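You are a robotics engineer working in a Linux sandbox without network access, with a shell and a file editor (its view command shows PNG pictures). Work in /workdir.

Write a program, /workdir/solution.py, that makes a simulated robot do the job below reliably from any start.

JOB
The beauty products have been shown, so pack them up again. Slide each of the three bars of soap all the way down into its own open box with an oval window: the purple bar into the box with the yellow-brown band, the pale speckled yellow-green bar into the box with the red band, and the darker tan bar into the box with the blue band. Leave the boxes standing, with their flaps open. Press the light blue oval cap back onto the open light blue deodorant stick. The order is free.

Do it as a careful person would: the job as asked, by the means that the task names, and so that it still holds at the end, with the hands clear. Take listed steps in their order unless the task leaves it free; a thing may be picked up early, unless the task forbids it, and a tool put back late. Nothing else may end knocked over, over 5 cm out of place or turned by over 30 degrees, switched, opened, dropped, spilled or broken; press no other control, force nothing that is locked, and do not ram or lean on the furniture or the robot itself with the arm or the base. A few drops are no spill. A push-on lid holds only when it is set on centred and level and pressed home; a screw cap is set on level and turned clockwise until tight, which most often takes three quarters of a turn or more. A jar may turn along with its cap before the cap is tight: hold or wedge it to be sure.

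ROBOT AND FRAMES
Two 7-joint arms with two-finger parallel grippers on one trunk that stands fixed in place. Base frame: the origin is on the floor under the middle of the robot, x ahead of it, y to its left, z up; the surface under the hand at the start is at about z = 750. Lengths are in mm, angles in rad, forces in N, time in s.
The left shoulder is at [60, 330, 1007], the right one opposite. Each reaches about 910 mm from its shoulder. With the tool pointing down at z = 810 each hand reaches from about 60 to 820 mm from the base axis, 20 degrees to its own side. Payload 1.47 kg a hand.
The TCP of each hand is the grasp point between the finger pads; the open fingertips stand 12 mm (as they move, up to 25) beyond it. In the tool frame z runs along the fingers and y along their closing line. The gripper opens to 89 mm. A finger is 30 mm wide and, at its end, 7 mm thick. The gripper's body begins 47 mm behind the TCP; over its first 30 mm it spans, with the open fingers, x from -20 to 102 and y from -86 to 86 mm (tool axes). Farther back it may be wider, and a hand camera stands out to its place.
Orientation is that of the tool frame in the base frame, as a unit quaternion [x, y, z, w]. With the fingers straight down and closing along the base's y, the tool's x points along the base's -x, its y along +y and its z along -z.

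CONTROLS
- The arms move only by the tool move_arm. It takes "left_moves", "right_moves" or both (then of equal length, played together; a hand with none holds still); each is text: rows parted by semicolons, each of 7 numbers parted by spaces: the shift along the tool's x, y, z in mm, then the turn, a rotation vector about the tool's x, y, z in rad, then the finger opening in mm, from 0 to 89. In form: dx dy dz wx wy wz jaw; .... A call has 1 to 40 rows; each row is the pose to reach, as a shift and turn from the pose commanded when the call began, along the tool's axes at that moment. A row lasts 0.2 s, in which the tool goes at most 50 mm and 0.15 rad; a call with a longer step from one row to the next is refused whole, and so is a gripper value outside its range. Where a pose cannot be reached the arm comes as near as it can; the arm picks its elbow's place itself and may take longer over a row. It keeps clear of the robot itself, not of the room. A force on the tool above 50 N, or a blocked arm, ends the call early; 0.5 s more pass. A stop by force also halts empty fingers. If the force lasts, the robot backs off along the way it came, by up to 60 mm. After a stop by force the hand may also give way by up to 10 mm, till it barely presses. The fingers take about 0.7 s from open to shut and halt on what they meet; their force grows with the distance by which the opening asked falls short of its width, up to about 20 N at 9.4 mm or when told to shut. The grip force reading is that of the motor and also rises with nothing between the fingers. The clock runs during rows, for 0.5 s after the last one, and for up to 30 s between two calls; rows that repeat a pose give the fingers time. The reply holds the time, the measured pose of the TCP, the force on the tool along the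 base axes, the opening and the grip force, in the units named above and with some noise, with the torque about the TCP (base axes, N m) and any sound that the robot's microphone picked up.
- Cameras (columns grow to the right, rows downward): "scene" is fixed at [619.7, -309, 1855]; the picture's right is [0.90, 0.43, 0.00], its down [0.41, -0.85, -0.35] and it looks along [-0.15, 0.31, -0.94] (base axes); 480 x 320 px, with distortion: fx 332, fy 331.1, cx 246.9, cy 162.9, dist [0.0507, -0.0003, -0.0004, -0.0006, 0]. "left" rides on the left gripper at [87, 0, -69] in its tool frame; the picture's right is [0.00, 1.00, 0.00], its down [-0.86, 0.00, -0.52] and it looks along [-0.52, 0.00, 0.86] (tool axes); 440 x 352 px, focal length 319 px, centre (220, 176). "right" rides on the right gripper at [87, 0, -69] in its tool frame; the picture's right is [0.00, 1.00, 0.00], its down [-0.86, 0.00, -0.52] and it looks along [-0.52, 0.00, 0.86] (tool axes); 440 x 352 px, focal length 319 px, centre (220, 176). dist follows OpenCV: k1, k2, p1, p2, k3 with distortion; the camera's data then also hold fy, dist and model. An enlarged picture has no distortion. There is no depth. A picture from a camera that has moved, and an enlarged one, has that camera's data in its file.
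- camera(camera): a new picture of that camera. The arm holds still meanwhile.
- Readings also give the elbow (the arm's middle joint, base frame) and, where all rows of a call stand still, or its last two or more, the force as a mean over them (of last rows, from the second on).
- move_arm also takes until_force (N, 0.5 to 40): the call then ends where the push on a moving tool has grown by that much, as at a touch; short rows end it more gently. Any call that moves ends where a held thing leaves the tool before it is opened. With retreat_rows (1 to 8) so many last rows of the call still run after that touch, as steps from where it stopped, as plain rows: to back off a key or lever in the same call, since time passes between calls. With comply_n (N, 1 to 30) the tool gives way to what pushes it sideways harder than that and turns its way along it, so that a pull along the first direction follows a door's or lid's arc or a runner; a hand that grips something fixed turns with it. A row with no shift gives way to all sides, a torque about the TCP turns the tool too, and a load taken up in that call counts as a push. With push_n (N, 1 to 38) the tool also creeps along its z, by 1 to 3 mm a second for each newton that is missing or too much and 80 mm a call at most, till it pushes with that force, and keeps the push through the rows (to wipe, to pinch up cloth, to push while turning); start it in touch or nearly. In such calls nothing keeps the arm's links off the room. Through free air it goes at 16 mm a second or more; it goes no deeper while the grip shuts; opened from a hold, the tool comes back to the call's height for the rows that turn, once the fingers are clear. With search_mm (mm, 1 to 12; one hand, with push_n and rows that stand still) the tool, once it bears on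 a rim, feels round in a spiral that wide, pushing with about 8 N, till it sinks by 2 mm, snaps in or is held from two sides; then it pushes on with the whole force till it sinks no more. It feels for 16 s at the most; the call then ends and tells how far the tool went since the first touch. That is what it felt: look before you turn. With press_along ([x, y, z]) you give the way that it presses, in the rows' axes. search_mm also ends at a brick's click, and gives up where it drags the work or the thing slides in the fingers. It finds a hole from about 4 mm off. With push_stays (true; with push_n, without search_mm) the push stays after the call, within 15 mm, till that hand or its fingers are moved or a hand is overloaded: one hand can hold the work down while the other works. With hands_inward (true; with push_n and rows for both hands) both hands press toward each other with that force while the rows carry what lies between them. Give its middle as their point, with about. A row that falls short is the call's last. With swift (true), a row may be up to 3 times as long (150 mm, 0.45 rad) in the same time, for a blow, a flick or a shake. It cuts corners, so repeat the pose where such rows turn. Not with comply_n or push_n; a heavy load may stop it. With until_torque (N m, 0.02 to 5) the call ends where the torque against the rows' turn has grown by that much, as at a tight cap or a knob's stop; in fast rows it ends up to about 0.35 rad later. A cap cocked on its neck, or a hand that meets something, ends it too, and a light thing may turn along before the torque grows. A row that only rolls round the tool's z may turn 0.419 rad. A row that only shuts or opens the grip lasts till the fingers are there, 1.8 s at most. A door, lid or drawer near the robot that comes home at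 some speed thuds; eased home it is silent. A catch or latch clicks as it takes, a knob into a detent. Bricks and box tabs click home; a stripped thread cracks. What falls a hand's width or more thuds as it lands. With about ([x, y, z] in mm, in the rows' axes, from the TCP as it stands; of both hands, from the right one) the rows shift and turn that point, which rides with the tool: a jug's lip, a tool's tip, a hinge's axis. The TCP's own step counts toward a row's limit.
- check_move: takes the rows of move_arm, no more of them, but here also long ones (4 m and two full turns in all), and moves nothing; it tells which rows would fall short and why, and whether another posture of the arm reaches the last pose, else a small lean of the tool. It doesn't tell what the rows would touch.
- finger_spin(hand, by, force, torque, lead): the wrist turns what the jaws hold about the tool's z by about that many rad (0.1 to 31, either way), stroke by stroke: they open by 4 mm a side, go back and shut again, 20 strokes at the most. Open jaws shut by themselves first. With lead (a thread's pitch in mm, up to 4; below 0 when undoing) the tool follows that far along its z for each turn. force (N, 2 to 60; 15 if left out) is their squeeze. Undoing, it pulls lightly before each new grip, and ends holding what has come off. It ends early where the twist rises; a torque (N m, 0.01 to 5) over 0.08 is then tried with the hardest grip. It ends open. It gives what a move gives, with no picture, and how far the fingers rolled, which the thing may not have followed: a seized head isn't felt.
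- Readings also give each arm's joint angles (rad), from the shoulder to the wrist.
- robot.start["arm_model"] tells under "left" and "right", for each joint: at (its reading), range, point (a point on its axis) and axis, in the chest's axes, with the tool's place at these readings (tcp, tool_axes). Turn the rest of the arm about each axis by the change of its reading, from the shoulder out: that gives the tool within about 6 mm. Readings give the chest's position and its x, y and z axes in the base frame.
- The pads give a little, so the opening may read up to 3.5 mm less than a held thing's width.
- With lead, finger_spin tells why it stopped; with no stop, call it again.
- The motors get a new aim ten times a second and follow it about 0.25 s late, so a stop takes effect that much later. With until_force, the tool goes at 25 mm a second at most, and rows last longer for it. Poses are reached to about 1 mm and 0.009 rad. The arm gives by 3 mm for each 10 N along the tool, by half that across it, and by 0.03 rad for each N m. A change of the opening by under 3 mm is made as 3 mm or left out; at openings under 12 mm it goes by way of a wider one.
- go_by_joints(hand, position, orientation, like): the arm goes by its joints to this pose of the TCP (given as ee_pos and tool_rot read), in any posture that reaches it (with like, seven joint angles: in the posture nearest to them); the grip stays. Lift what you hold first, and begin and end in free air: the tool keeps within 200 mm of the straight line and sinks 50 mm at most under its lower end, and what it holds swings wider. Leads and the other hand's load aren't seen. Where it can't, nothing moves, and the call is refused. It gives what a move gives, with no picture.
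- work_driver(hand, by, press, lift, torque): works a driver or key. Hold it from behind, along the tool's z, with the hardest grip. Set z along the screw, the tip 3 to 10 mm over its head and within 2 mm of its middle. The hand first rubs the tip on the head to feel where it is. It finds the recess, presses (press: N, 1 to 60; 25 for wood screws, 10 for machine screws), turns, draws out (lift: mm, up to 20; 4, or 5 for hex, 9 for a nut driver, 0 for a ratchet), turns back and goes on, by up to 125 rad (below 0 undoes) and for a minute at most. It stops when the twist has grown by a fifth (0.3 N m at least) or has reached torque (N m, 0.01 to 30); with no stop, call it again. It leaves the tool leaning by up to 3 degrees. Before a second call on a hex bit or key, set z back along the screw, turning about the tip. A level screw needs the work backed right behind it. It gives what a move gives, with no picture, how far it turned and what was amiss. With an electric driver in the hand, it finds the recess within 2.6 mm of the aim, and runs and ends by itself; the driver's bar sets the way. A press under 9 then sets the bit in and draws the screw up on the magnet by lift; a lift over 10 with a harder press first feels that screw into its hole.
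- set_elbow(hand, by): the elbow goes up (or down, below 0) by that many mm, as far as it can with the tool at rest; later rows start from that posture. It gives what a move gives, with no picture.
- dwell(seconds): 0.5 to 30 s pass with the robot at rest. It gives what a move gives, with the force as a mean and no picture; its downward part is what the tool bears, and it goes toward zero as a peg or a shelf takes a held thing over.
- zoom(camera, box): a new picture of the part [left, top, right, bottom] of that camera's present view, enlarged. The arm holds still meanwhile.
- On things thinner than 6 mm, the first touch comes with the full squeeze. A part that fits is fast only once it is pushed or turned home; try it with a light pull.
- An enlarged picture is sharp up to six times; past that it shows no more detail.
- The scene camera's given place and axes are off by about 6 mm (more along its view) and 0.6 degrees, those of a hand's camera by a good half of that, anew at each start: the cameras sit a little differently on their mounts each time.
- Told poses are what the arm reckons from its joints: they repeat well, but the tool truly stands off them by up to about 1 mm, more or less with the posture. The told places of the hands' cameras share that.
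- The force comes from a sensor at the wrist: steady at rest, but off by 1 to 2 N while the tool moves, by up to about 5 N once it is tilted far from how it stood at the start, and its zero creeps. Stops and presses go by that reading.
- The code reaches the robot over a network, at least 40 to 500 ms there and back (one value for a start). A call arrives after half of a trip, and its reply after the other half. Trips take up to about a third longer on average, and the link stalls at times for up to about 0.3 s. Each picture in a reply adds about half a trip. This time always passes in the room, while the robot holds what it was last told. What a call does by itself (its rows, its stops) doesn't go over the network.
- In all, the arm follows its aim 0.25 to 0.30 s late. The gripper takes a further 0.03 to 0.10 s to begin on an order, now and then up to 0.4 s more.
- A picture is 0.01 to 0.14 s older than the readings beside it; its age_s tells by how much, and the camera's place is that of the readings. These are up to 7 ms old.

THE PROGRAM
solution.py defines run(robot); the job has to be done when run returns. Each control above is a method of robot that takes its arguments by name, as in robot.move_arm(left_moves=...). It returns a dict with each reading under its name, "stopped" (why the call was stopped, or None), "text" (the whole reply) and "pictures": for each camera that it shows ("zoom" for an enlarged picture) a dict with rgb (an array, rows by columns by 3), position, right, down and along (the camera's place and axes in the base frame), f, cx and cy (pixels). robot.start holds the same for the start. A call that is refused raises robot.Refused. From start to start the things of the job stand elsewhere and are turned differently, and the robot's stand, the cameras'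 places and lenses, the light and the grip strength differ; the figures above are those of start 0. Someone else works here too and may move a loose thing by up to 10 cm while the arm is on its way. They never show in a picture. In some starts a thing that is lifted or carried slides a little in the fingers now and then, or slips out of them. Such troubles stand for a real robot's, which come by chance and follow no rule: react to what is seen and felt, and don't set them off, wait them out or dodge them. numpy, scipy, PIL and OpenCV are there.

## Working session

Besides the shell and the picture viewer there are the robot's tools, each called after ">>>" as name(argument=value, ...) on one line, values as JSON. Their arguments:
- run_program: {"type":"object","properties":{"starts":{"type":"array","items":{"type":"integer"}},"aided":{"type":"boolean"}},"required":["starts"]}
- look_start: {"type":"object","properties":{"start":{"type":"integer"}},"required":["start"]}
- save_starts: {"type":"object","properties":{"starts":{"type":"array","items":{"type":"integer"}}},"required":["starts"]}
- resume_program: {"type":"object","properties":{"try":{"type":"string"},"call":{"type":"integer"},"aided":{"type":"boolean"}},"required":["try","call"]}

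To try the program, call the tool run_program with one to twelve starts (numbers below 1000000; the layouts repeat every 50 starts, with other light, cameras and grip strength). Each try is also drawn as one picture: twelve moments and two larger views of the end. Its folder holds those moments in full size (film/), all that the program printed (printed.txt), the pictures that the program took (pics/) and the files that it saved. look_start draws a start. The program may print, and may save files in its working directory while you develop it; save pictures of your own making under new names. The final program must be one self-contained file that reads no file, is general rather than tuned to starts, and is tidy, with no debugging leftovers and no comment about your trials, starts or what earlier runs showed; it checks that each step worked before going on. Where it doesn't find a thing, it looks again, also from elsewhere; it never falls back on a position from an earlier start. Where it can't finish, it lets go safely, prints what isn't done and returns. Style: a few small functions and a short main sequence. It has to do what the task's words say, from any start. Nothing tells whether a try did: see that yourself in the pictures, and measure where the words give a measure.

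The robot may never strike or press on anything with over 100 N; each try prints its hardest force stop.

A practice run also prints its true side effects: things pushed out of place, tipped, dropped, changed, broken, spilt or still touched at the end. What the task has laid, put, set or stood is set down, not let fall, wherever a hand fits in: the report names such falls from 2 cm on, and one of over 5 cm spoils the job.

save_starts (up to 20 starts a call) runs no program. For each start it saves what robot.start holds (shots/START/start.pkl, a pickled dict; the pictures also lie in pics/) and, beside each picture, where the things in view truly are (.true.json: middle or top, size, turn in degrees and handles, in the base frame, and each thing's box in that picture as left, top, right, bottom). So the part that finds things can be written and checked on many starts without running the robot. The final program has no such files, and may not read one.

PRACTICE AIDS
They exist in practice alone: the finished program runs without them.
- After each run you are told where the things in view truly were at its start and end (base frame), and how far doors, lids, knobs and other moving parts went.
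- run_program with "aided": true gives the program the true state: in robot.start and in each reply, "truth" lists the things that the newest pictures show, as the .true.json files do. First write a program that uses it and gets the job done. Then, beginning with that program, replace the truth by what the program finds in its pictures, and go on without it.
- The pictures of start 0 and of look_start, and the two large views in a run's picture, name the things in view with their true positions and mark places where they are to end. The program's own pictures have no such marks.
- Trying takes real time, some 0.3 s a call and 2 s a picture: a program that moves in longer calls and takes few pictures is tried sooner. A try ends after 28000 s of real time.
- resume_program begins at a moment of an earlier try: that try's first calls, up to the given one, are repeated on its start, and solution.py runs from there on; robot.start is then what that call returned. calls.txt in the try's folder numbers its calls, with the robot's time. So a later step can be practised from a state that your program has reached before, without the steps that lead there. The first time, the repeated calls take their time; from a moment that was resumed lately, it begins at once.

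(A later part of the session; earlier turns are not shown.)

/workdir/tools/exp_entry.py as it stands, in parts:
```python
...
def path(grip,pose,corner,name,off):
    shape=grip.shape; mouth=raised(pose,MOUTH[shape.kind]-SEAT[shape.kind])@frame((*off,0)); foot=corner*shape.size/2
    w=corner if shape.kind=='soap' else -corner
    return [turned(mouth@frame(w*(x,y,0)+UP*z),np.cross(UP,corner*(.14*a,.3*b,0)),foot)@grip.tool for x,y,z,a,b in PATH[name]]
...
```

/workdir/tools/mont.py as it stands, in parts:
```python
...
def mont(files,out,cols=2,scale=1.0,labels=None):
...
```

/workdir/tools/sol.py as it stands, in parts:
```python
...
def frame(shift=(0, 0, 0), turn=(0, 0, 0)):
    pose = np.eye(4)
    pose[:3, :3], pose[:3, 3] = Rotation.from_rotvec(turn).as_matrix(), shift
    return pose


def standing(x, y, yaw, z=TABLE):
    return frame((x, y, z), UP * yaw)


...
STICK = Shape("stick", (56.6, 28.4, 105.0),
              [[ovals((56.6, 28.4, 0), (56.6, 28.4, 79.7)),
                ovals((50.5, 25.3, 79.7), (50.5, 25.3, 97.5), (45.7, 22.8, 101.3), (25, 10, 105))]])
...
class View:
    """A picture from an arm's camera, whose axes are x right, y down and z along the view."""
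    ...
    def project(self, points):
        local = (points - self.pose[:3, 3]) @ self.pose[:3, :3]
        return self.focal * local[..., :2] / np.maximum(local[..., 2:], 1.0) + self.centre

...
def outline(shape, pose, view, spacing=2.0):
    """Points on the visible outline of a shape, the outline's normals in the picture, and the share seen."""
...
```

>>> run_program(starts=[6002,6008,6012,6018,6019,6020,6032,6034,6035,6037,6040,6048], aided=false)

```text
start 6002: the program ran to its end; ended at 611 s after 314 calls; force stops 0; side effects: none; picture: runs/041_start6002/film.png
truly, at the start (base frame, mm): lavender soap middle [259.0, -61.0, 778.0], turned -104.0 degrees; lavender soap box top [715.0, -34.0, 752.0], turned 169.0 degrees; mint soap middle [333.0, -90.0, 778.0], turned 99.0 degrees; mint soap box top [596.0, -175.0, 752.0], turned 136.0 degrees; oatmeal soap middle [470.0, -91.0, 778.0], turned 107.0 degrees; oatmeal soap box top [526.0, 90.0, 752.0], turned -80.0 degrees; deodorant stick middle [778.0, -91.0, 802.0], turned -6.0 degrees; mint soap box flap middle [574.0, -197.0, 823.0], turned to 160.0 degrees (shut 0.0, open 160.0); mint soap box middle [596.0, -175.0, 783.0], turned 136.0 degrees; perfume vial middle [571.0, -257.0, 758.0], turned -93.0 degrees; oatmeal soap box flap middle [557.0, 95.0, 823.0], turned to 160.0 degrees (shut 0.0, open 160.0); perfume sample box flap middle [573.0, -311.0, 759.0], turned to 0.0 degrees (shut 0.0, open 160.0); perfume cap middle [615.0, -259.0, 758.0], turned -93.0 degrees; yellow cage hook middle [556.0, -444.0, 813.0], turned to -0.0 degrees (shut 0.0, open 80.0); oatmeal soap box middle [526.0, 90.0, 783.0], turned -80.0 degrees; deodorant cap middle [520.0, 190.0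, 767.0], turned -90.0 degrees
truly, at the end (base frame, mm): lavender soap middle [715.0, -34.0, 780.0], turned 169.0 degrees; mint soap middle [599.0, -174.0, 780.0], turned 136.0 degrees; oatmeal soap middle [525.0, 90.0, 780.0], turned 100.0 degrees; deodorant stick middle [779.0, -91.0, 802.0], turned -7.0 degrees
truly, parts that move: mint soap box flap turns from 0 (shut) to 160 (open) degrees: 160 at the start, 160 to 160 on the way, 160 at the end; oatmeal soap box flap turns from 0 (shut) to 160 (open) degrees: 160 at the start, 160 to 160 on the way, 160 at the end; perfume sample box flap turns from 0 (shut) to 160 (open) degrees: 0 at the start, 0 to 0 on the way, 0 at the end; yellow cage hook turns from 0 (shut) to 80 (open) degrees: -0 at the start, -0 to -0 on the way, -0 at the end; yellow cage lid turns from 0 (shut) to 105 (open) degrees: -0 at the start, -0 to -0 on the way, -0 at the end; lavender soap box flap turns from 0 (shut) to 160 (open) degrees: 160 at the start, 160 to 160 on the way, 160 at the end; face oil box flap turns from 0 (shut) to 160 (open) degrees: -0 at the start, -0 to -0 on the way, -0 at the end; mirror head turns from 0 (shut) to 35 (open) degrees: 0 at the start, 0 to 0 on the way, 0 at the end
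the speckled soap has slipped out of the fingers
the purple soap has slipped out of the fingers

start 6008: the program ran to its end; ended at 471 s after 266 calls; force stops 0; side effects: none; picture: runs/041_start6008/film.png
truly, at the start (base frame, mm): lavender soap middle [265.0, 71.0, 778.0], turned 58.0 degrees; lavender soap box top [430.0, -117.0, 752.0], turned 152.0 degrees; mint soap middle [303.0, -14.0, 778.0], turned 22.0 degrees; mint soap box top [701.0, -62.0, 752.0], turned 47.0 degrees; oatmeal soap middle [283.0, 258.0, 778.0], turned -57.0 degrees; oatmeal soap box top [572.0, 276.0, 752.0], turned 99.0 degrees; deodorant stick middle [740.0, 140.0, 802.0], turned 14.0 degrees; lavender soap box flap middle [416.0, -145.0, 823.0], turned to 160.0 degrees (shut 0.0, open 160.0); lavender soap box middle [430.0, -117.0, 783.0], turned 152.0 degrees; mint soap box flap middle [678.0, -41.0, 823.0], turned to 160.0 degrees (shut 0.0, open 160.0); oatmeal soap box flap middle [541.0, 271.0, 823.0], turned to 160.0 degrees (shut 0.0, open 160.0); perfume vial middle [571.0, -207.0, 758.0], turned -93.0 degrees; perfume cap middle [615.0, -209.0, 758.0], turned -93.0 degrees; citrus perfume spray head middle [618.0, -209.0, 758.0], slid to -0.0 (shut 0.0, open 2.0); mint soap box middle [701.0, -62.0, 783.0], turned 47.0 degrees; deodorant cap middle [520.0, 240.0, 767.0], turned -90.0 degrees
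truly, at the end (base frame, mm): lavender soap middle [431.0, -115.0, 780.0], turned 152.0 degrees; lavender soap box top [431.0, -115.0, 752.0], turned 152.0 degrees; mint soap middle [700.0, -64.0, 780.0], turned 47.0 degrees; oatmeal soap middle [573.0, 272.0, 780.0], turned -80.0 degrees; deodorant stick middle [741.0, 140.0, 802.0], turned 14.0 degrees
truly, parts that move: lavender soap box flap turns from 0 (shut) to 160 (open) degrees: 160 at the start, 160 to 160 on the way, 160 at the end; mint soap box flap turns from 0 (shut) to 160 (open) degrees: 160 at the start, 160 to 160 on the way, 160 at the end; oatmeal soap box flap turns from 0 (shut) to 160 (open) degrees: 160 at the start, 159.8 to 160 on the way, 159.8 at the end; citrus perfume spray head slides from 0 (shut) to 2 (open) mm: -0 at the start, -0 to -0 on the way, -0 at the end; face sponge box flap turns from 0 (shut) to 160 (open) degrees: -0 at the start, -0 to -0 on the way, -0 at the end; perfume sample box flap turns from 0 (shut) to 160 (open) degrees: 0 at the start, 0 to 0 on the way, 0 at the end; face oil box flap turns from 0 (shut) to 160 (open) degrees: -0 at the start, -0 to -0 on the way, -0 at the end; diffuser gift box flap turns from 0 (shut) to 160 (open) degrees: -0 at the start, -0 to -0 on the way, -0 at the end

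start 6012: the program ran to its end; ended at 527 s after 267 calls; force stops 0; side effects: none; picture: runs/041_start6012/film.png
truly, at the start (base frame, mm): lavender soap middle [473.0, 87.0, 778.0], turned -129.0 degrees; lavender soap box top [690.0, -129.0, 752.0], turned -7.0 degrees; mint soap middle [356.0, -253.0, 778.0], turned 171.0 degrees; mint soap box top [516.0, -125.0, 752.0], turned -35.0 degrees; oatmeal soap middle [289.0, -13.0, 778.0], turned -20.0 degrees; oatmeal soap box top [671.0, 97.0, 752.0], turned 97.0 degrees; deodorant stick middle [901.0, 194.0, 802.0], turned 38.0 degrees; deodorant cap middle [520.0, 190.0, 767.0], turned -90.0 degrees; oatmeal soap box flap middle [640.0, 93.0, 823.0], turned to 160.0 degrees (shut 0.0, open 160.0); mint soap box flap middle [534.0, -100.0, 823.0], turned to 160.0 degrees (shut 0.0, open 160.0); body butter jar lid middle [667.0, 260.0, 808.0], turned -76.0 degrees; mint soap box middle [516.0, -125.0, 783.0], turned -35.0 degrees; oatmeal soap box middle [671.0, 97.0, 783.0], turned 97.0 degrees; body butter jar middle [667.0, 260.0, 780.0], turned -76.0 degrees; perfume vial middle [571.0, -257.0, 758.0], turned -93.0 degrees; foundation cap middle [787.0, 239.0, 820.0], turned -82.0 degrees
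truly, at the end (base frame, mm): lavender soap middle [692.0, -131.0, 780.0], turned 173.0 degrees; lavender soap box top [690.0, -132.0, 752.0], turned -7.0 degrees; mint soap middle [516.0, -123.0, 780.0], turned 140.0 degrees; mint soap box top [517.0, -125.0, 752.0], turned -40.0 degrees; oatmeal soap middle [671.0, 97.0, 780.0], turned -83.0 degrees; oatmeal soap box top [670.0, 98.0, 752.0], turned 97.0 degrees; deodorant stick middle [902.0, 194.0, 802.0], turned 38.0 degrees
truly, parts that move: oatmeal soap box flap turns from 0 (shut) to 160 (open) degrees: 160 at the start, 160 to 160 on the way, 160 at the end; mint soap box flap turns from 0 (shut) to 160 (open) degrees: 160 at the start, 160 to 160 on the way, 160 at the end; yellow cage lid turns from 0 (shut) to 105 (open) degrees: -0 at the start, -0 to -0 on the way, -0 at the end; lavender soap box flap turns from 0 (shut) to 160 (open) degrees: 160 at the start, 160 to 160 on the way, 160 at the end; face oil box flap turns from 0 (shut) to 160 (open) degrees: -0 at the start, -0 to -0 on the way, -0 at the end; mirror head turns from 0 (shut) to 35 (open) degrees: 0 at the start, 0 to 0 on the way, 0 at the end; face sponge box flap turns from 0 (shut) to 160 (open) degrees: -0 at the start, -0 to -0 on the way, -0 at the end; black cage lid turns from 0 (shut) to 105 (open) degrees: -0 at the start, -0 to -0 on the way, -0 at the end

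start 6018: the program ran to its end; ended at 456 s after 268 calls; force stops 0; side effects: none; picture: runs/041_start6018/film.png
truly, at the start (base frame, mm): lavender soap middle [411.0, -132.0, 778.0], turned -120.0 degrees; lavender soap box top [539.0, -46.0, 752.0], turned -93.0 degrees; mint soap middle [336.0, -21.0, 778.0], turned 133.0 degrees; mint soap box top [885.0, -41.0, 752.0], turned -41.0 degrees; oatmeal soap middle [409.0, 337.0, 778.0], turned -62.0 degrees; oatmeal soap box top [486.0, 104.0, 752.0], turned -158.0 degrees; deodorant stick middle [781.0, 39.0, 802.0], turned -62.0 degrees; lavender soap box flap middle [570.0, -48.0, 823.0], turned to 160.0 degrees (shut 0.0, open 160.0); lavender soap box middle [539.0, -46.0, 783.0], turned -93.0 degrees; deodorant cap middle [570.0, 240.0, 767.0], turned -90.0 degrees; oatmeal soap box flap middle [498.0, 75.0, 823.0], turned to 160.0 degrees (shut 0.0, open 160.0); oatmeal soap box middle [486.0, 104.0, 783.0], turned -158.0 degrees; perfume vial middle [621.0, -207.0, 758.0], turned -93.0 degrees; perfume sample box flap middle [623.0, -261.0, 759.0], turned to 0.0 degrees (shut 0.0, open 160.0); body butter jar lid middle [717.0, 310.0, 808.0], turned -76.0 degrees; perfume cap middle [665.0, -209.0, 758.0], turned -93.0 degrees
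truly, at the end (base frame, mm): lavender soap middle [536.0, -47.0, 780.0], turned -93.0 degrees; mint soap middle [885.0, -42.0, 780.0], turned 138.0 degrees; mint soap box top [886.0, -42.0, 752.0], turned -42.0 degrees; oatmeal soap middle [486.0, 106.0, 780.0], turned 23.0 degrees; oatmeal soap box top [485.0, 106.0, 752.0], turned -158.0 degrees; deodorant stick middle [782.0, 39.0, 802.0], turned -62.0 degrees
truly, parts that move: lavender soap box flap turns from 0 (shut) to 160 (open) degrees: 160 at the start, 160 to 160 on the way, 160 at the end; oatmeal soap box flap turns from 0 (shut) to 160 (open) degrees: 160 at the start, 160 to 160 on the way, 160 at the end; perfume sample box flap turns from 0 (shut) to 160 (open) degrees: 0 at the start, 0 to 0 on the way, 0 at the end; yellow cage lid turns from 0 (shut) to 105 (open) degrees: -0 at the start, -0 to -0 on the way, -0 at the end; face sponge box flap turns from 0 (shut) to 160 (open) degrees: -0 at the start, -0 to -0 on the way, -0 at the end; face oil box flap turns from 0 (shut) to 160 (open) degrees: -0 at the start, -0 to -0 on the way, -0 at the end; black cage lid turns from 0 (shut) to 105 (open) degrees: -0 at the start, -0 to -0 on the way, -0 at the end; diffuser gift box flap turns from 0 (shut) to 160 (open) degrees: -0 at the start, -0 to -0 on the way, -0 at the end

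start 6019: the program ran to its end; ended at 430 s after 230 calls; force stops 0; side effects: none; picture: runs/041_start6019/film.png
truly, at the start (base frame, mm): lavender soap middle [225.0, -42.0, 778.0], turned -5.0 degrees; lavender soap box top [438.0, -49.0, 752.0], turned -129.0 degrees; mint soap middle [248.0, -117.0, 778.0], turned -33.0 degrees; mint soap box top [670.0, -80.0, 752.0], turned -67.0 degrees; oatmeal soap middle [364.0, 221.0, 778.0], turned -82.0 degrees; oatmeal soap box top [514.0, 67.0, 752.0], turned -156.0 degrees; deodorant stick middle [647.0, 97.0, 802.0], turned 139.0 degrees; lavender soap box flap middle [462.0, -68.0, 823.0], turned to 160.0 degrees (shut 0.0, open 160.0); deodorant cap middle [470.0, 190.0, 767.0], turned -90.0 degrees; oatmeal soap box flap middle [527.0, 39.0, 823.0], turned to 160.0 degrees (shut 0.0, open 160.0); lavender soap box middle [438.0, -49.0, 783.0], turned -129.0 degrees; oatmeal soap box middle [514.0, 67.0, 783.0], turned -156.0 degrees; body butter jar lid middle [617.0, 260.0, 808.0], turned -76.0 degrees; body butter jar middle [617.0, 260.0, 780.0], turned -76.0 degrees; perfume vial middle [521.0, -257.0, 758.0], turned -93.0 degrees; face sponge box flap middle [685.0, -247.0, 854.0], turned to -0.0 degrees (shut 0.0, open 160.0)
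truly, at the end (base frame, mm): lavender soap middle [438.0, -47.0, 780.0], turned 51.0 degrees; lavender soap box top [437.0, -47.0, 752.0], turned -129.0 degrees; mint soap middle [668.0, -81.0, 780.0], turned -68.0 degrees; mint soap box top [668.0, -80.0, 752.0], turned -67.0 degrees; oatmeal soap middle [514.0, 67.0, 780.0], turned -157.0 degrees; oatmeal soap box top [513.0, 67.0, 752.0], turned -156.0 degrees; deodorant stick middle [648.0, 97.0, 802.0], turned 138.0 degrees; silk hydrangea bunch middle [683.0, -518.0, 876.0], turned -90.0 degrees; black cage lid middle [575.0, -550.0, 844.0], turned to -0.0 degrees (shut 0.0, open 105.0); yellow cage lid middle [545.0, -448.0, 835.0], turned to -0.0 degrees (shut 0.0, open 105.0)
truly, parts that move: lavender soap box flap turns from 0 (shut) to 160 (open) degrees: 160 at the start, 160 to 160 on the way, 160 at the end; oatmeal soap box flap turns from 0 (shut) to 160 (open) degrees: 160 at the start, 160 to 160 on the way, 160 at the end; face sponge box flap turns from 0 (shut) to 160 (open) degrees: -0 at the start, -0 to -0 on the way, -0 at the end; mint soap box flap turns from 0 (shut) to 160 (open) degrees: 160 at the start, 160 to 160 on the way, 160 at the end; face oil box flap turns from 0 (shut) to 160 (open) degrees: -0 at the start, -0 to -0 on the way, -0 at the end; mirror head turns from 0 (shut) to 35 (open) degrees: 0 at the start, 0 to 0 on the way, 0 at the end; diffuser gift box flap turns from 0 (shut) to 160 (open) degrees: -0 at the start, -0 to -0 on the way, -0 at the end; black cage lid turns from 0 (shut) to 105 (open) degrees: -0 at the start, -0 to -0 on the way, -0 at the end

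start 6020: the program ran to its end; ended at 600 s after 281 calls; force stops 0; side effects: none; picture: runs/041_start6020/film.png
truly, at the start (base frame, mm): lavender soap middle [845.0, 457.0, 778.0], turned -139.0 degrees; lavender soap box top [582.0, 491.0, 752.0], turned -99.0 degrees; mint soap middle [834.0, 602.0, 778.0], turned 139.0 degrees; mint soap box top [409.0, 450.0, 752.0], turned 98.0 degrees; oatmeal soap middle [879.0, 16.0, 778.0], turned 28.0 degrees; oatmeal soap box top [733.0, 460.0, 752.0], turned -111.0 degrees; deodorant stick middle [237.0, 218.0, 802.0], turned -54.0 degrees; foundation cap middle [463.0, 111.0, 820.0], turned 99.0 degrees; primer tube middle [462.0, 69.0, 804.0], turned -79.0 degrees; body butter jar lid middle [583.0, 90.0, 808.0], turned 104.0 degrees; lipstick cap middle [418.0, 14.0, 797.0], turned 93.0 degrees; foundation bottle middle [463.0, 111.0, 788.0], turned 99.0 degrees; oil dropper middle [450.0, 191.0, 802.0], turned 104.0 degrees; face oil box flap middle [422.0, 229.0, 844.0], turned to -0.0 degrees (shut 0.0, open 160.0); primer cap middle [463.0, 69.0, 762.0], turned -79.0 degrees; body butter jar middle [583.0, 90.0, 780.0], turned 104.0 degrees
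truly, at the end (base frame, mm): lavender soap middle [582.0, 491.0, 780.0], turned -99.0 degrees; mint soap middle [410.0, 451.0, 780.0], turned -82.0 degrees; oatmeal soap middle [732.0, 460.0, 780.0], turned 70.0 degrees; deodorant stick middle [237.0, 218.0, 802.0], turned -53.0 degrees; mirror head middle [465.0, -420.0, 950.0], turned to 0.0 degrees (shut 0.0, open 35.0); face sponge box flap middle [515.0, 597.0, 854.0], turned to -0.0 degrees (shut 0.0, open 160.0); silk hydrangea bunch middle [517.0, 868.0, 876.0], turned 90.0 degrees; mint soap box flap middle [380.0, 447.0, 823.0], turned to 160.0 degrees (shut 0.0, open 160.0); diffuser gift box flap middle [295.0, 851.0, 881.0], turned to -0.0 degrees (shut 0.0, open 160.0); face sponge box middle [518.0, 598.0, 809.0], turned 100.0 degrees
truly, parts that move: face oil box flap turns from 0 (shut) to 160 (open) degrees: -0 at the start, -0 to -0 on the way, -0 at the end; face sponge box flap turns from 0 (shut) to 160 (open) degrees: -0 at the start, -0 to -0 on the way, -0 at the end; mint soap box flap turns from 0 (shut) to 160 (open) degrees: 160 at the start, 160 to 160 on the way, 160 at the end; mirror head turns from 0 (shut) to 35 (open) degrees: 0 at the start, 0 to 0 on the way, 0 at the end; lavender soap box flap turns from 0 (shut) to 160 (open) degrees: 160 at the start, 160 to 160 on the way, 160 at the end; oatmeal soap box flap turns from 0 (shut) to 160 (open) degrees: 160 at the start, 160 to 160 on the way, 160 at the end; diffuser gift box flap turns from 0 (shut) to 160 (open) degrees: -0 at the start, -0 to -0 on the way, -0 at the end; big roller stone turns from 0 (shut) to 360 (open) degrees: 1 at the start, 1 to 1 on the way, 1 at the end

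start 6032: the program ran to its end; ended at 478 s after 232 calls; force stops 0; side effects: none; picture: runs/041_start6032/film.png
truly, at the start (base frame, mm): lavender soap middle [350.0, -257.0, 778.0], turned 104.0 degrees; lavender soap box top [542.0, -53.0, 752.0], turned -91.0 degrees; mint soap middle [418.0, -430.0, 778.0], turned 28.0 degrees; mint soap box top [758.0, 25.0, 752.0], turned 135.0 degrees; oatmeal soap middle [376.0, -71.0, 778.0], turned -97.0 degrees; oatmeal soap box top [440.0, 99.0, 752.0], turned -27.0 degrees; deodorant stick middle [593.0, 184.0, 802.0], turned 81.0 degrees; oatmeal soap box flap middle [454.0, 127.0, 823.0], turned to 160.0 degrees (shut 0.0, open 160.0); oatmeal soap box middle [440.0, 99.0, 783.0], turned -27.0 degrees; deodorant cap middle [520.0, 190.0, 767.0], turned -90.0 degrees; lavender soap box flap middle [573.0, -54.0, 823.0], turned to 160.0 degrees (shut 0.0, open 160.0); lavender soap box middle [542.0, -53.0, 783.0], turned -91.0 degrees; perfume vial middle [571.0, -257.0, 758.0], turned -93.0 degrees; perfume sample box flap middle [573.0, -311.0, 759.0], turned to 0.0 degrees (shut 0.0, open 160.0); body butter jar lid middle [667.0, 260.0, 808.0], turned -76.0 degrees; perfume cap middle [615.0, -259.0, 758.0], turned -93.0 degrees
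truly, at the end (base frame, mm): lavender soap middle [540.0, -56.0, 780.0], turned 89.0 degrees; mint soap middle [758.0, 25.0, 780.0], turned 135.0 degrees; oatmeal soap middle [440.0, 98.0, 780.0], turned -27.0 degrees; deodorant stick middle [593.0, 160.0, 802.0], turned 83.0 degrees
truly, parts that move: oatmeal soap box flap turns from 0 (shut) to 160 (open) degrees: 160 at the start, 160 to 160 on the way, 160 at the end; lavender soap box flap turns from 0 (shut) to 160 (open) degrees: 160 at the start, 160 to 160 on the way, 160 at the end; perfume sample box flap turns from 0 (shut) to 160 (open) degrees: 0 at the start, 0 to 0 on the way, 0 at the end; yellow cage lid turns from 0 (shut) to 105 (open) degrees: -0 at the start, -0 to -0 on the way, -0 at the end; mint soap box flap turns from 0 (shut) to 160 (open) degrees: 160 at the start, 160 to 160 on the way, 160 at the end; face oil box flap turns from 0 (shut) to 160 (open) degrees: -0 at the start, -0 to -0 on the way, -0 at the end; mirror head turns from 0 (shut) to 35 (open) degrees: 0 at the start, 0 to 0 on the way, 0 at the end; face sponge box flap turns from 0 (shut) to 160 (open) degrees: -0 at the start, -0 to -0 on the way, -0 at the end

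start 6034: the program ran to its end; ended at 520 s after 289 calls; force stops 0; side effects: none; picture: runs/041_start6034/film.png
truly, at the start (base frame, mm): lavender soap middle [829.0, 356.0, 778.0], turned 144.0 degrees; lavender soap box top [627.0, 351.0, 752.0], turned -70.0 degrees; mint soap middle [920.0, 531.0, 778.0], turned 157.0 degrees; mint soap box top [773.0, 644.0, 752.0], turned -69.0 degrees; oatmeal soap middle [810.0, 82.0, 778.0], turned 81.0 degrees; oatmeal soap box top [575.0, 250.0, 752.0], turned 143.0 degrees; deodorant stick middle [228.0, 245.0, 802.0], turned 150.0 degrees; face sponge box flap middle [515.0, 597.0, 854.0], turned to -0.0 degrees (shut 0.0, open 160.0); foundation cap middle [463.0, 111.0, 820.0], turned 99.0 degrees; lipstick cap middle [418.0, 14.0, 797.0], turned 93.0 degrees; primer tube middle [462.0, 69.0, 804.0], turned -79.0 degrees; face oil box flap middle [422.0, 229.0, 844.0], turned to -0.0 degrees (shut 0.0, open 160.0); lip balm pot lid middle [346.0, 41.0, 773.0], turned 90.0 degrees; lipstick middle [418.0, 14.0, 781.0], turned 93.0 degrees; cleansing balm jar lid middle [428.0, -78.0, 787.0], turned 77.0 degrees; oil dropper middle [450.0, 191.0, 802.0], turned 104.0 degrees
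truly, at the end (base frame, mm): lavender soap middle [626.0, 350.0, 780.0], turned 111.0 degrees; mint soap middle [769.0, 645.0, 780.0], turned 111.0 degrees; mint soap box top [771.0, 644.0, 752.0], turned -69.0 degrees; oatmeal soap middle [575.0, 251.0, 780.0], turned 143.0 degrees; oatmeal soap box top [577.0, 251.0, 752.0], turned 143.0 degrees; mirror head middle [465.0, -420.0, 950.0], turned to 0.0 degrees (shut 0.0, open 35.0); face sponge box flap middle [515.0, 597.0, 854.0], turned to -0.0 degrees (shut 0.0, open 160.0); silk hydrangea bunch middle [517.0, 869.0, 876.0], turned 90.0 degrees; diffuser gift box flap middle [295.0, 851.0, 881.0], turned to -0.0 degrees (shut 0.0, open 160.0); face sponge box middle [518.0, 598.0, 809.0], turned 100.0 degrees
truly, parts that move: face sponge box flap turns from 0 (shut) to 160 (open) degrees: -0 at the start, -0 to -0 on the way, -0 at the end; face oil box flap turns from 0 (shut) to 160 (open) degrees: -0 at the start, -0 to -0 on the way, -0 at the end; mirror head turns from 0 (shut) to 35 (open) degrees: 0 at the start, 0 to 0 on the way, 0 at the end; face brush power button slides from 0 (shut) to 2 (open) mm: -0 at the start, -0 to -0 on the way, -0 at the end; small roller stone turns from 0 (shut) to 360 (open) degrees: 1.3 at the start, 1.3 to 1.3 on the way, 1.3 at the end; oatmeal soap box flap turns from 0 (shut) to 160 (open) degrees: 160 at the start, 160 to 160 on the way, 160 at the end; lavender soap box flap turns from 0 (shut) to 160 (open) degrees: 160 at the start, 160 to 160 on the way, 160 at the end; diffuser gift box flap turns from 0 (shut) to 160 (open) degrees: -0 at the start, -0 to -0 on the way, -0 at the end
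the speckled soap has slipped out of the fingers

start 6035: the program ran to its end; ended at 494 s after 262 calls; force stops 0; side effects: none; picture: runs/041_start6035/film.png
truly, at the start (base frame, mm): lavender soap middle [935.0, 214.0, 778.0], turned 100.0 degrees; lavender soap box top [418.0, 463.0, 752.0], turned 155.0 degrees; mint soap middle [799.0, 337.0, 778.0], turned 171.0 degrees; mint soap box top [705.0, 396.0, 752.0], turned 98.0 degrees; oatmeal soap middle [813.0, 223.0, 778.0], turned 122.0 degrees; oatmeal soap box top [613.0, 462.0, 752.0], turned 84.0 degrees; deodorant stick middle [247.0, 219.0, 802.0], turned -97.0 degrees; foundation cap middle [463.0, 111.0, 820.0], turned 99.0 degrees; primer tube middle [462.0, 69.0, 804.0], turned -79.0 degrees; lipstick cap middle [418.0, 14.0, 797.0], turned 93.0 degrees; cleansing balm jar lid middle [428.0, -78.0, 787.0], turned 77.0 degrees; lavender soap box flap middle [405.0, 435.0, 823.0], turned to 160.0 degrees (shut 0.0, open 160.0); body butter jar lid middle [583.0, 90.0, 808.0], turned 104.0 degrees; lipstick middle [418.0, 14.0, 781.0], turned 93.0 degrees; face sponge box flap middle [515.0, 597.0, 854.0], turned to -0.0 degrees (shut 0.0, open 160.0); foundation bottle middle [463.0, 111.0, 788.0], turned 99.0 degrees
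truly, at the end (base frame, mm): lavender soap middle [420.0, 467.0, 780.0], turned 157.0 degrees; mint soap middle [705.0, 395.0, 780.0], turned -82.0 degrees; mint soap box top [704.0, 396.0, 752.0], turned 98.0 degrees; oatmeal soap middle [614.0, 462.0, 780.0], turned -96.0 degrees; oatmeal soap box top [613.0, 463.0, 752.0], turned 84.0 degrees; deodorant stick middle [247.0, 219.0, 802.0], turned -97.0 degrees; mirror head middle [465.0, -420.0, 950.0], turned to 0.0 degrees (shut 0.0, open 35.0); face sponge box flap middle [515.0, 597.0, 854.0], turned to -0.0 degrees (shut 0.0, open 160.0); silk hydrangea bunch middle [517.0, 868.0, 876.0], turned 90.0 degrees; lavender soap box flap middle [408.0, 438.0, 823.0], turned to 160.0 degrees (shut 0.0, open 160.0); diffuser gift box flap middle [295.0, 851.0, 881.0], turned to -0.0 degrees (shut 0.0, open 160.0); face sponge box middle [518.0, 598.0, 809.0], turned 100.0 degrees
truly, parts that move: lavender soap box flap turns from 0 (shut) to 160 (open) degrees: 160 at the start, 160 to 160 on the way, 160 at the end; face sponge box flap turns from 0 (shut) to 160 (open) degrees: -0 at the start, -0 to -0 on the way, -0 at the end; mirror head turns from 0 (shut) to 35 (open) degrees: 0 at the start, 0 to 0 on the way, 0 at the end; oatmeal soap box flap turns from 0 (shut) to 160 (open) degrees: 160 at the start, 159.8 to 160 on the way, 159.8 at the end; face oil box flap turns from 0 (shut) to 160 (open) degrees: -0 at the start, -0 to -0 on the way, -0 at the end; mint soap box flap turns from 0 (shut) to 160 (open) degrees: 160 at the start, 160 to 160 on the way, 160 at the end; diffuser gift box flap turns from 0 (shut) to 160 (open) degrees: -0 at the start, -0 to -0 on the way, -0 at the end; face brush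 head turns from 0 (shut) to 360 (open) degrees: 0 at the start, 0 to 0 on the way, 0 at the end
the purple soap caught on the yellow-brown box

start 6037: the program ran to its end; ended at 424 s after 227 calls; force stops 0; side effects: none; picture: runs/041_start6037/film.png
truly, at the start (base frame, mm): lavender soap middle [337.0, 162.0, 778.0], turned -162.0 degrees; lavender soap box top [603.0, -37.0, 752.0], turned 130.0 degrees; mint soap middle [293.0, -175.0, 778.0], turned 131.0 degrees; mint soap box top [435.0, 4.0, 752.0], turned -107.0 degrees; oatmeal soap middle [294.0, 274.0, 778.0], turned -80.0 degrees; oatmeal soap box top [718.0, 13.0, 752.0], turned -122.0 degrees; deodorant stick middle [887.0, 250.0, 802.0], turned 51.0 degrees; mint soap box flap middle [465.0, -5.0, 823.0], turned to 160.0 degrees (shut 0.0, open 160.0); deodorant cap middle [470.0, 240.0, 767.0], turned -90.0 degrees; mint soap box middle [435.0, 4.0, 783.0], turned -107.0 degrees; lavender soap box flap middle [579.0, -57.0, 823.0], turned to 160.0 degrees (shut 0.0, open 160.0); body butter jar lid middle [617.0, 310.0, 808.0], turned -76.0 degrees; body butter jar middle [617.0, 310.0, 780.0], turned -76.0 degrees; lavender soap box middle [603.0, -37.0, 783.0], turned 130.0 degrees; perfume vial middle [521.0, -207.0, 758.0], turned -93.0 degrees; face sponge box flap middle [685.0, -197.0, 854.0], turned to -0.0 degrees (shut 0.0, open 160.0)
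truly, at the end (base frame, mm): lavender soap middle [604.0, -37.0, 780.0], turned 130.0 degrees; mint soap middle [432.0, 4.0, 780.0], turned -107.0 degrees; oatmeal soap middle [716.0, 15.0, 780.0], turned -122.0 degrees; oatmeal soap box top [717.0, 16.0, 752.0], turned -122.0 degrees; deodorant stick middle [888.0, 250.0, 802.0], turned 51.0 degrees; black cage lid middle [575.0, -500.0, 844.0], turned to -0.0 degrees (shut 0.0, open 105.0); silk hydrangea bunch middle [683.0, -468.0, 876.0], turned -90.0 degrees
truly, parts that move: mint soap box flap turns from 0 (shut) to 160 (open) degrees: 160 at the start, 160 to 160 on the way, 160 at the end; lavender soap box flap turns from 0 (shut) to 160 (open) degrees: 160 at the start, 160 to 160 on the way, 160 at the end; face sponge box flap turns from 0 (shut) to 160 (open) degrees: -0 at the start, -0 to -0 on the way, -0 at the end; black cage lid turns from 0 (shut) to 105 (open) degrees: -0 at the start, -0 to -0 on the way, -0 at the end; oatmeal soap box flap turns from 0 (shut) to 160 (open) degrees: 160 at the start, 160 to 160 on the way, 160 at the end; face oil box flap turns from 0 (shut) to 160 (open) degrees: -0 at the start, -0 to -0 on the way, -0 at the end; diffuser gift box flap turns from 0 (shut) to 160 (open) degrees: -0 at the start, -0 to -0 on the way, -0 at the end; yellow cage lid turns from 0 (shut) to 105 (open) degrees: -0 at the start, -0 to -0 on the way, -0 at the end

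start 6040: the program ran to its end; ended at 699 s after 423 calls; force stops 0; side effects: none; picture: runs/041_start6040/film.png
truly, at the start (base frame, mm): lavender soap middle [289.0, -180.0, 778.0], turned 88.0 degrees; lavender soap box top [518.0, 95.0, 752.0], turned 151.0 degrees; mint soap middle [430.0, -224.0, 778.0], turned 90.0 degrees; mint soap box top [782.0, 47.0, 752.0], turned 132.0 degrees; oatmeal soap middle [429.0, 284.0, 778.0], turned -110.0 degrees; oatmeal soap box top [567.0, 236.0, 752.0], turned 90.0 degrees; deodorant stick middle [716.0, -37.0, 802.0], turned 19.0 degrees; oatmeal soap box flap middle [536.0, 236.0, 823.0], turned to 160.0 degrees (shut 0.0, open 160.0); deodorant cap middle [520.0, 240.0, 767.0], turned -90.0 degrees; oatmeal soap box middle [567.0, 236.0, 783.0], turned 90.0 degrees; lavender soap box flap middle [503.0, 68.0, 823.0], turned to 160.0 degrees (shut 0.0, open 160.0); body butter jar lid middle [667.0, 310.0, 808.0], turned -76.0 degrees; perfume vial middle [571.0, -207.0, 758.0], turned -93.0 degrees; lavender soap box middle [518.0, 95.0, 783.0], turned 151.0 degrees; perfume sample box flap middle [573.0, -261.0, 759.0], turned to 0.0 degrees (shut 0.0, open 160.0); perfume cap middle [615.0, -209.0, 758.0], turned -93.0 degrees
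truly, at the end (base frame, mm): lavender soap middle [518.0, 96.0, 780.0], turned 151.0 degrees; lavender soap box top [518.0, 94.0, 752.0], turned 151.0 degrees; mint soap middle [782.0, 47.0, 780.0], turned 131.0 degrees; mint soap box top [781.0, 48.0, 752.0], turned 132.0 degrees; oatmeal soap middle [569.0, 237.0, 780.0], turned 90.0 degrees; deodorant stick middle [716.0, -37.0, 802.0], turned 19.0 degrees
truly, parts that move: oatmeal soap box flap turns from 0 (shut) to 160 (open) degrees: 160 at the start, 160 to 160 on the way, 160 at the end; lavender soap box flap turns from 0 (shut) to 160 (open) degrees: 160 at the start, 160 to 160 on the way, 160 at the end; perfume sample box flap turns from 0 (shut) to 160 (open) degrees: 0 at the start, 0 to 0 on the way, 0 at the end; yellow cage lid turns from 0 (shut) to 105 (open) degrees: -0 at the start, -0 to -0 on the way, -0 at the end; yellow cage hook turns from 0 (shut) to 80 (open) degrees: -0 at the start, -0 to -0 on the way, -0 at the end; mint soap box flap turns from 0 (shut) to 160 (open) degrees: 160 at the start, 160 to 160 on the way, 160 at the end; face sponge box flap turns from 0 (shut) to 160 (open) degrees: -0 at the start, -0 to -0 on the way, -0 at the end; face oil box flap turns from 0 (shut) to 160 (open) degrees: -0 at the start, -0 to -0 on the way, -0 at the end
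the blue box is not where it was

start 6048: the program ran to its end; ended at 508 s after 265 calls; force stops 0; side effects: none; picture: runs/041_start6048/film.png
truly, at the start (base frame, mm): lavender soap middle [385.0, -156.0, 778.0], turned -84.0 degrees; lavender soap box top [636.0, 224.0, 752.0], turned 74.0 degrees; mint soap middle [524.0, -107.0, 778.0], turned 96.0 degrees; mint soap box top [562.0, 91.0, 752.0], turned 0.0 degrees; oatmeal soap middle [326.0, 282.0, 778.0], turned -104.0 degrees; oatmeal soap box top [657.0, -27.0, 752.0], turned 89.0 degrees; deodorant stick middle [800.0, 113.0, 802.0], turned -169.0 degrees; oatmeal soap box flap middle [626.0, -27.0, 823.0], turned to 160.0 degrees (shut 0.0, open 160.0); perfume vial middle [621.0, -207.0, 758.0], turned -93.0 degrees; perfume sample box flap middle [623.0, -261.0, 759.0], turned to 0.0 degrees (shut 0.0, open 160.0); oatmeal soap box middle [657.0, -27.0, 783.0], turned 89.0 degrees; lavender soap box flap middle [606.0, 233.0, 823.0], turned to 160.0 degrees (shut 0.0, open 160.0); perfume cap middle [665.0, -209.0, 758.0], turned -93.0 degrees; mint soap box flap middle [562.0, 122.0, 823.0], turned to 160.0 degrees (shut 0.0, open 160.0); yellow cage hook middle [606.0, -394.0, 813.0], turned to -0.0 degrees (shut 0.0, open 80.0); mint soap box middle [562.0, 91.0, 783.0], turned 0.0 degrees
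truly, at the end (base frame, mm): lavender soap middle [640.0, 223.0, 780.0], turned 75.0 degrees; mint soap middle [562.0, 91.0, 780.0], turned 179.0 degrees; mint soap box top [561.0, 90.0, 752.0], turned 0.0 degrees; oatmeal soap middle [661.0, -27.0, 780.0], turned 92.0 degrees; deodorant stick middle [801.0, 113.0, 802.0], turned -169.0 degrees
truly, parts that move: oatmeal soap box flap turns from 0 (shut) to 160 (open) degrees: 160 at the start, 159.9 to 160 on the way, 159.9 at the end; perfume sample box flap turns from 0 (shut) to 160 (open) degrees: 0 at the start, 0 to 0 on the way, 0 at the end; lavender soap box flap turns from 0 (shut) to 160 (open) degrees: 160 at the start, 160 to 160 on the way, 160 at the end; mint soap box flap turns from 0 (shut) to 160 (open) degrees: 160 at the start, 160 to 160 on the way, 160 at the end; yellow cage hook turns from 0 (shut) to 80 (open) degrees: -0 at the start, -0 to -0 on the way, -0 at the end; yellow cage lid turns from 0 (shut) to 105 (open) degrees: -0 at the start, -0 to -0 on the way, -0 at the end; black cage lid turns from 0 (shut) to 105 (open) degrees: -0 at the start, -0 to -0 on the way, -0 at the end; face sponge box flap turns from 0 (shut) to 160 (open) degrees: -0 at the start, -0 to -0 on the way, -0 at the end
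```

```bash
cd /workdir; ls runs/041_start6032 runs/041_start6032/film; ls runs/041_start6032/pics | wc -l; ls runs/041_start6032/pics | tail -8; head -5 runs/041_start6032/calls.txt | cut -c1-250; tail -30 runs/041_start6032/calls.txt | cut -c1-200; cat tools/mont.py
```

```text
runs/041_start6032:
calls.txt
film
film.png
pics
printed.txt
solution.py

runs/041_start6032/film:
00_0s.png
01_26s.png
02_62s.png
03_78s.png
04_104s.png
05_130s.png
06_164s.png
07_218s.png
08_273s.png
09_323s.png
10_403s.png
11_478s.png
156
253_zoom.json
253_zoom.png
255_zoom.json
255_zoom.png
256_zoom.json
256_zoom.png
264_zoom.json
264_zoom.png
1 0.9 s move_arm
2 2.2 s move_arm
3 5.2 s go_by_joints
4 7.8 s go_by_joints
5 9.1 s move_arm
203 421.1 s zoom
204 426.0 s move_arm
205 427.5 s move_arm
206 427.8 s zoom
207 430.5 s move_arm
208 432.4 s move_arm
209 432.7 s zoom
210 433.2 s zoom
211 433.8 s camera
212 435.3 s move_arm
213 435.6 s zoom
214 436.1 s zoom
215 438.8 s move_arm
216 439.1 s zoom
217 439.9 s zoom
218 447.9 s move_arm
219 452.4 s move_arm
220 453.6 s move_arm
221 455.3 s move_arm
222 456.6 s move_arm
223 459.4 s go_by_joints
224 459.7 s zoom
225 462.0 s move_arm
226 463.5 s move_arm
227 464.8 s move_arm
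228 470.5 s move_arm
229 471.8 s move_arm
230 473.5 s move_arm
231 476.1 s go_by_joints
232 477.8 s go_by_joints
import cv2,numpy as np,sys
def mont(files,out,cols=2,scale=1.0,labels=None):
    ims=[f if isinstance(f,np.ndarray) else cv2.imread(f) for f in files]
    ims=[cv2.resize(i,None,fx=scale,fy=scale,interpolation=cv2.INTER_CUBIC if scale>1 else cv2.INTER_AREA) for i in ims]
    h=max(i.shape[0] for i in ims); w=max(i.shape[1] for i in ims)
    rows=(len(ims)+cols-1)//cols
    o=np.zeros((rows*h,cols*w,3),np.uint8)
    for k,i in enumerate(ims):
        if labels: cv2.putText(i,str(labels[k]),(5,18),0,0.55,(0,255,255),2)
        o[k//cols*h:k//cols*h+i.shape[0],k%cols*w:k%cols*w+i.shape[1]]=i
    cv2.imwrite(out,o)
if __name__=='__main__':
    f=[x for x in sys.argv[4:] if __import__("os").path.exists(x)]
    mont(f,sys.argv[1],int(sys.argv[2]),float(sys.argv[3]),[x.split('/')[-1][:-4] for x in f])
```

View /workdir/runs/041_start6032/film.png

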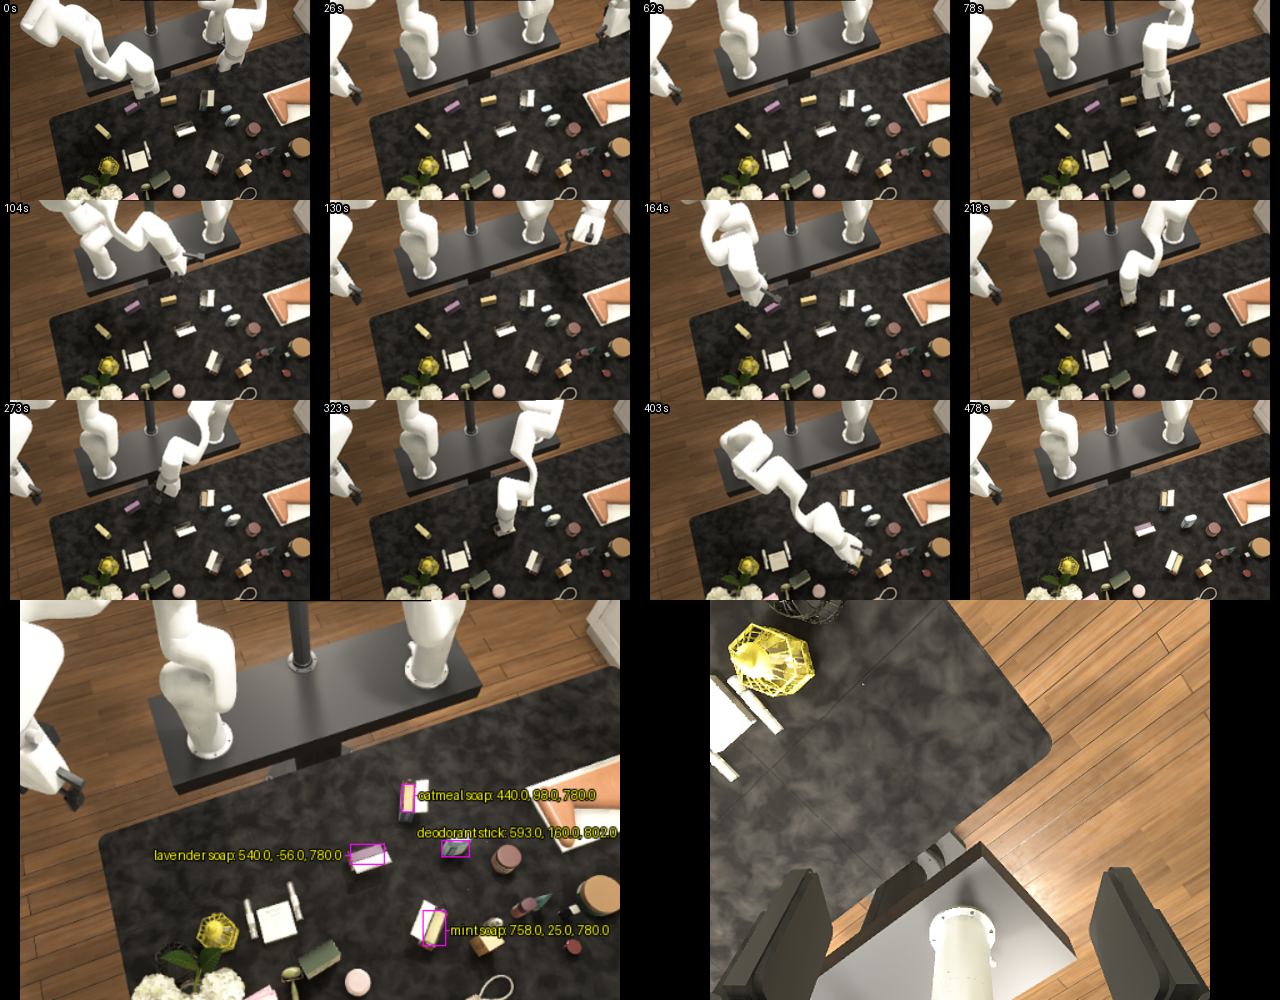

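```bash
cd /workdir; ls runs/041_start6032/pics/*.png | tail -16 | xargs -n1 basename | tr '\n' ' '; python tools/mont.py view/a.png 4 0.7 $(ls runs/041_start6032/pics/*.png | tail -16)
```

```text
214_zoom.png 215_zoom.png 217_zoom.png 218_zoom.png 225_zoom.png 239_zoom.png 241_zoom.png 245_zoom.png 248_zoom.png 249_zoom.png 250_left.png 252_zoom.png 253_zoom.png 255_zoom.png 256_zoom.png 264_zoom.png 
```

View /workdir/view/a.png

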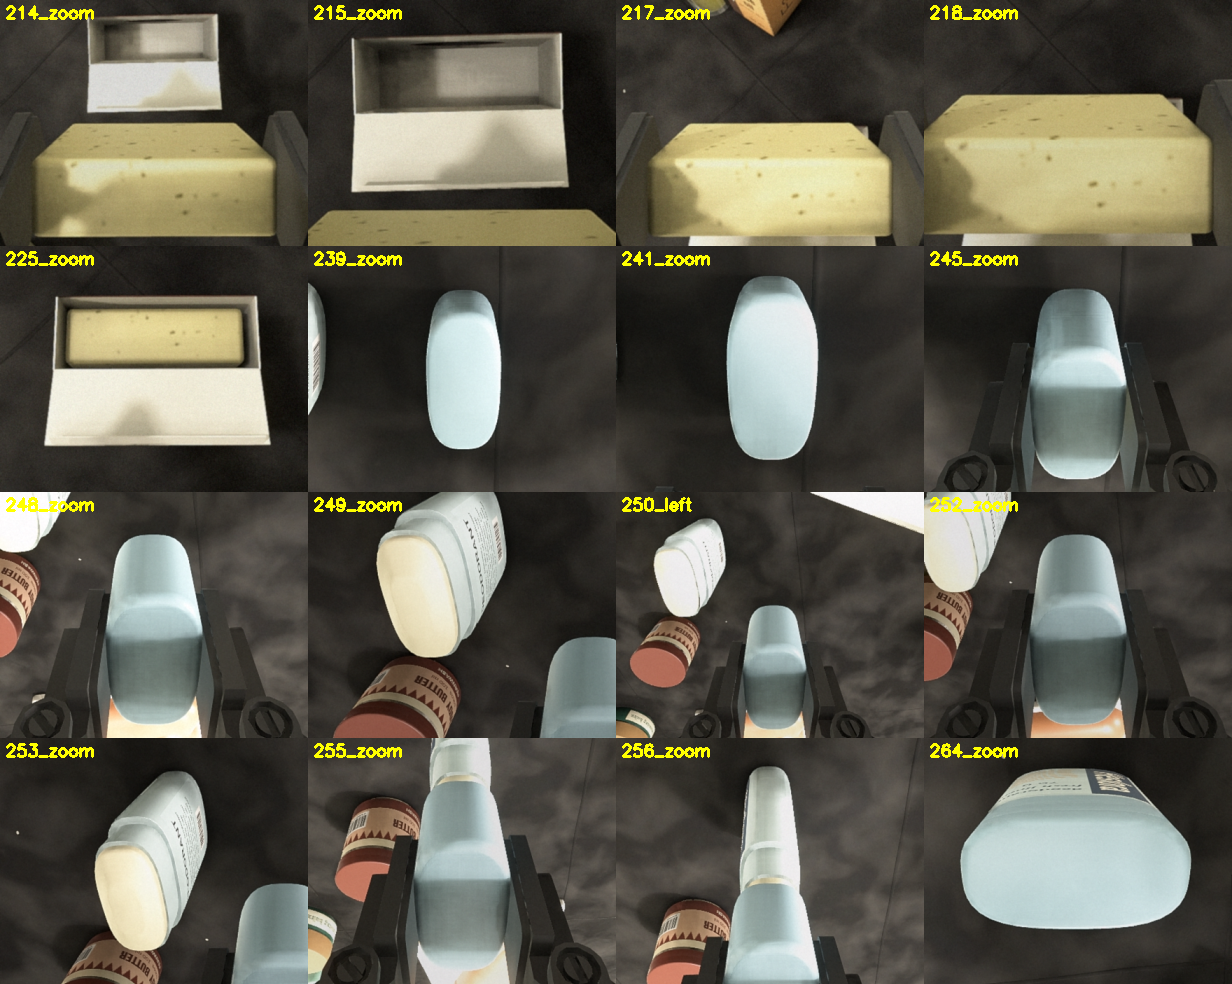

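```bash
cd /workdir; cat runs/041_start6032/pics/239_zoom.json | head -c 700; echo; cat > /tmp/st.py <<'EOF'
import sys,glob,json; sys.path.insert(0,'/workdir/tools')
from sol import *
from mont import mont
class A: camera_error=np.eye(4)
def load(p):
    j=json.load(open(p[:-4]+'.json')); rgb=cv2.imread(p)[...,::-1]
    cam=frame(j['position'],Rotation.from_matrix(np.column_stack([j[k] for k in('right','down','along')])).as_rotvec())
    return View(A,cam,rgb,j['f'],(j['cx'],j['cy']))
if __name__=='__main__':
  a,b=standing(593,184,np.radians(81)),standing(593,160,np.radians(83)); ims=[];L=[]
  for p in sorted(glob.glob('/workdir/runs/041_start6032/pics/*.png')):
    if 'scene' in p: continue
    v=load(p)
    if max(outline(STICK,q,v)[2] for q in(a,b))>.08:
        im=np.ascontiguousarray(np.uint8(v.rgb)[...,::-1])
        for q,c in((a,(0,255,0)),(b,(0,0,255))):
            for x in v.project(outline(STICK,q,v)[0]): cv2.circle(im,tuple(int(k) for k in x),1,c,-1)
        ims.append(im);L.append(p.split('/')[-1][:-4])
  print(L); mont(ims[-12:],'/workdir/view/a.png',4,.7,L[-12:])
EOF
python /tmp/st.py; sed -n 190,204p runs/041_start6032/calls.txt
```

```text
{"position": [519.6, 103.5, 976.2], "right": [-1.0, 0.0049, -0.0039], "down": [0.0023, 0.8548, 0.5188], "along": [0.0059, 0.5188, -0.8548], "f": 766.5, "cx": 216.4, "cy": 302.2, "age_s": 0.039}
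['000_left', '009_left', '012_left', '016_left', '018_left', '025_right', '029_right', '041_left', '047_left', '051_zoom', '052_left', '056_left', '065_right', '070_right', '078_zoom', '079_left', '083_zoom', '084_left', '089_left', '093_left', '117_zoom', '118_left', '120_zoom', '122_left', '174_zoom', '177_zoom', '239_zoom', '248_zoom', '249_zoom', '250_left', '252_zoom', '253_zoom', '255_zoom', '256_zoom', '264_zoom']
190 391.0 s move_arm
191 394.6 s move_arm
192 399.1 s move_arm
193 401.1 s move_arm
194 402.8 s move_arm
195 407.4 s move_arm
196 410.1 s go_by_joints
197 411.9 s go_by_joints
198 413.6 s go_by_joints
199 416.2 s go_by_joints
200 418.0 s go_by_joints
201 418.3 s zoom
202 420.8 s move_arm
203 421.1 s zoom
204 426.0 s move_arm
```

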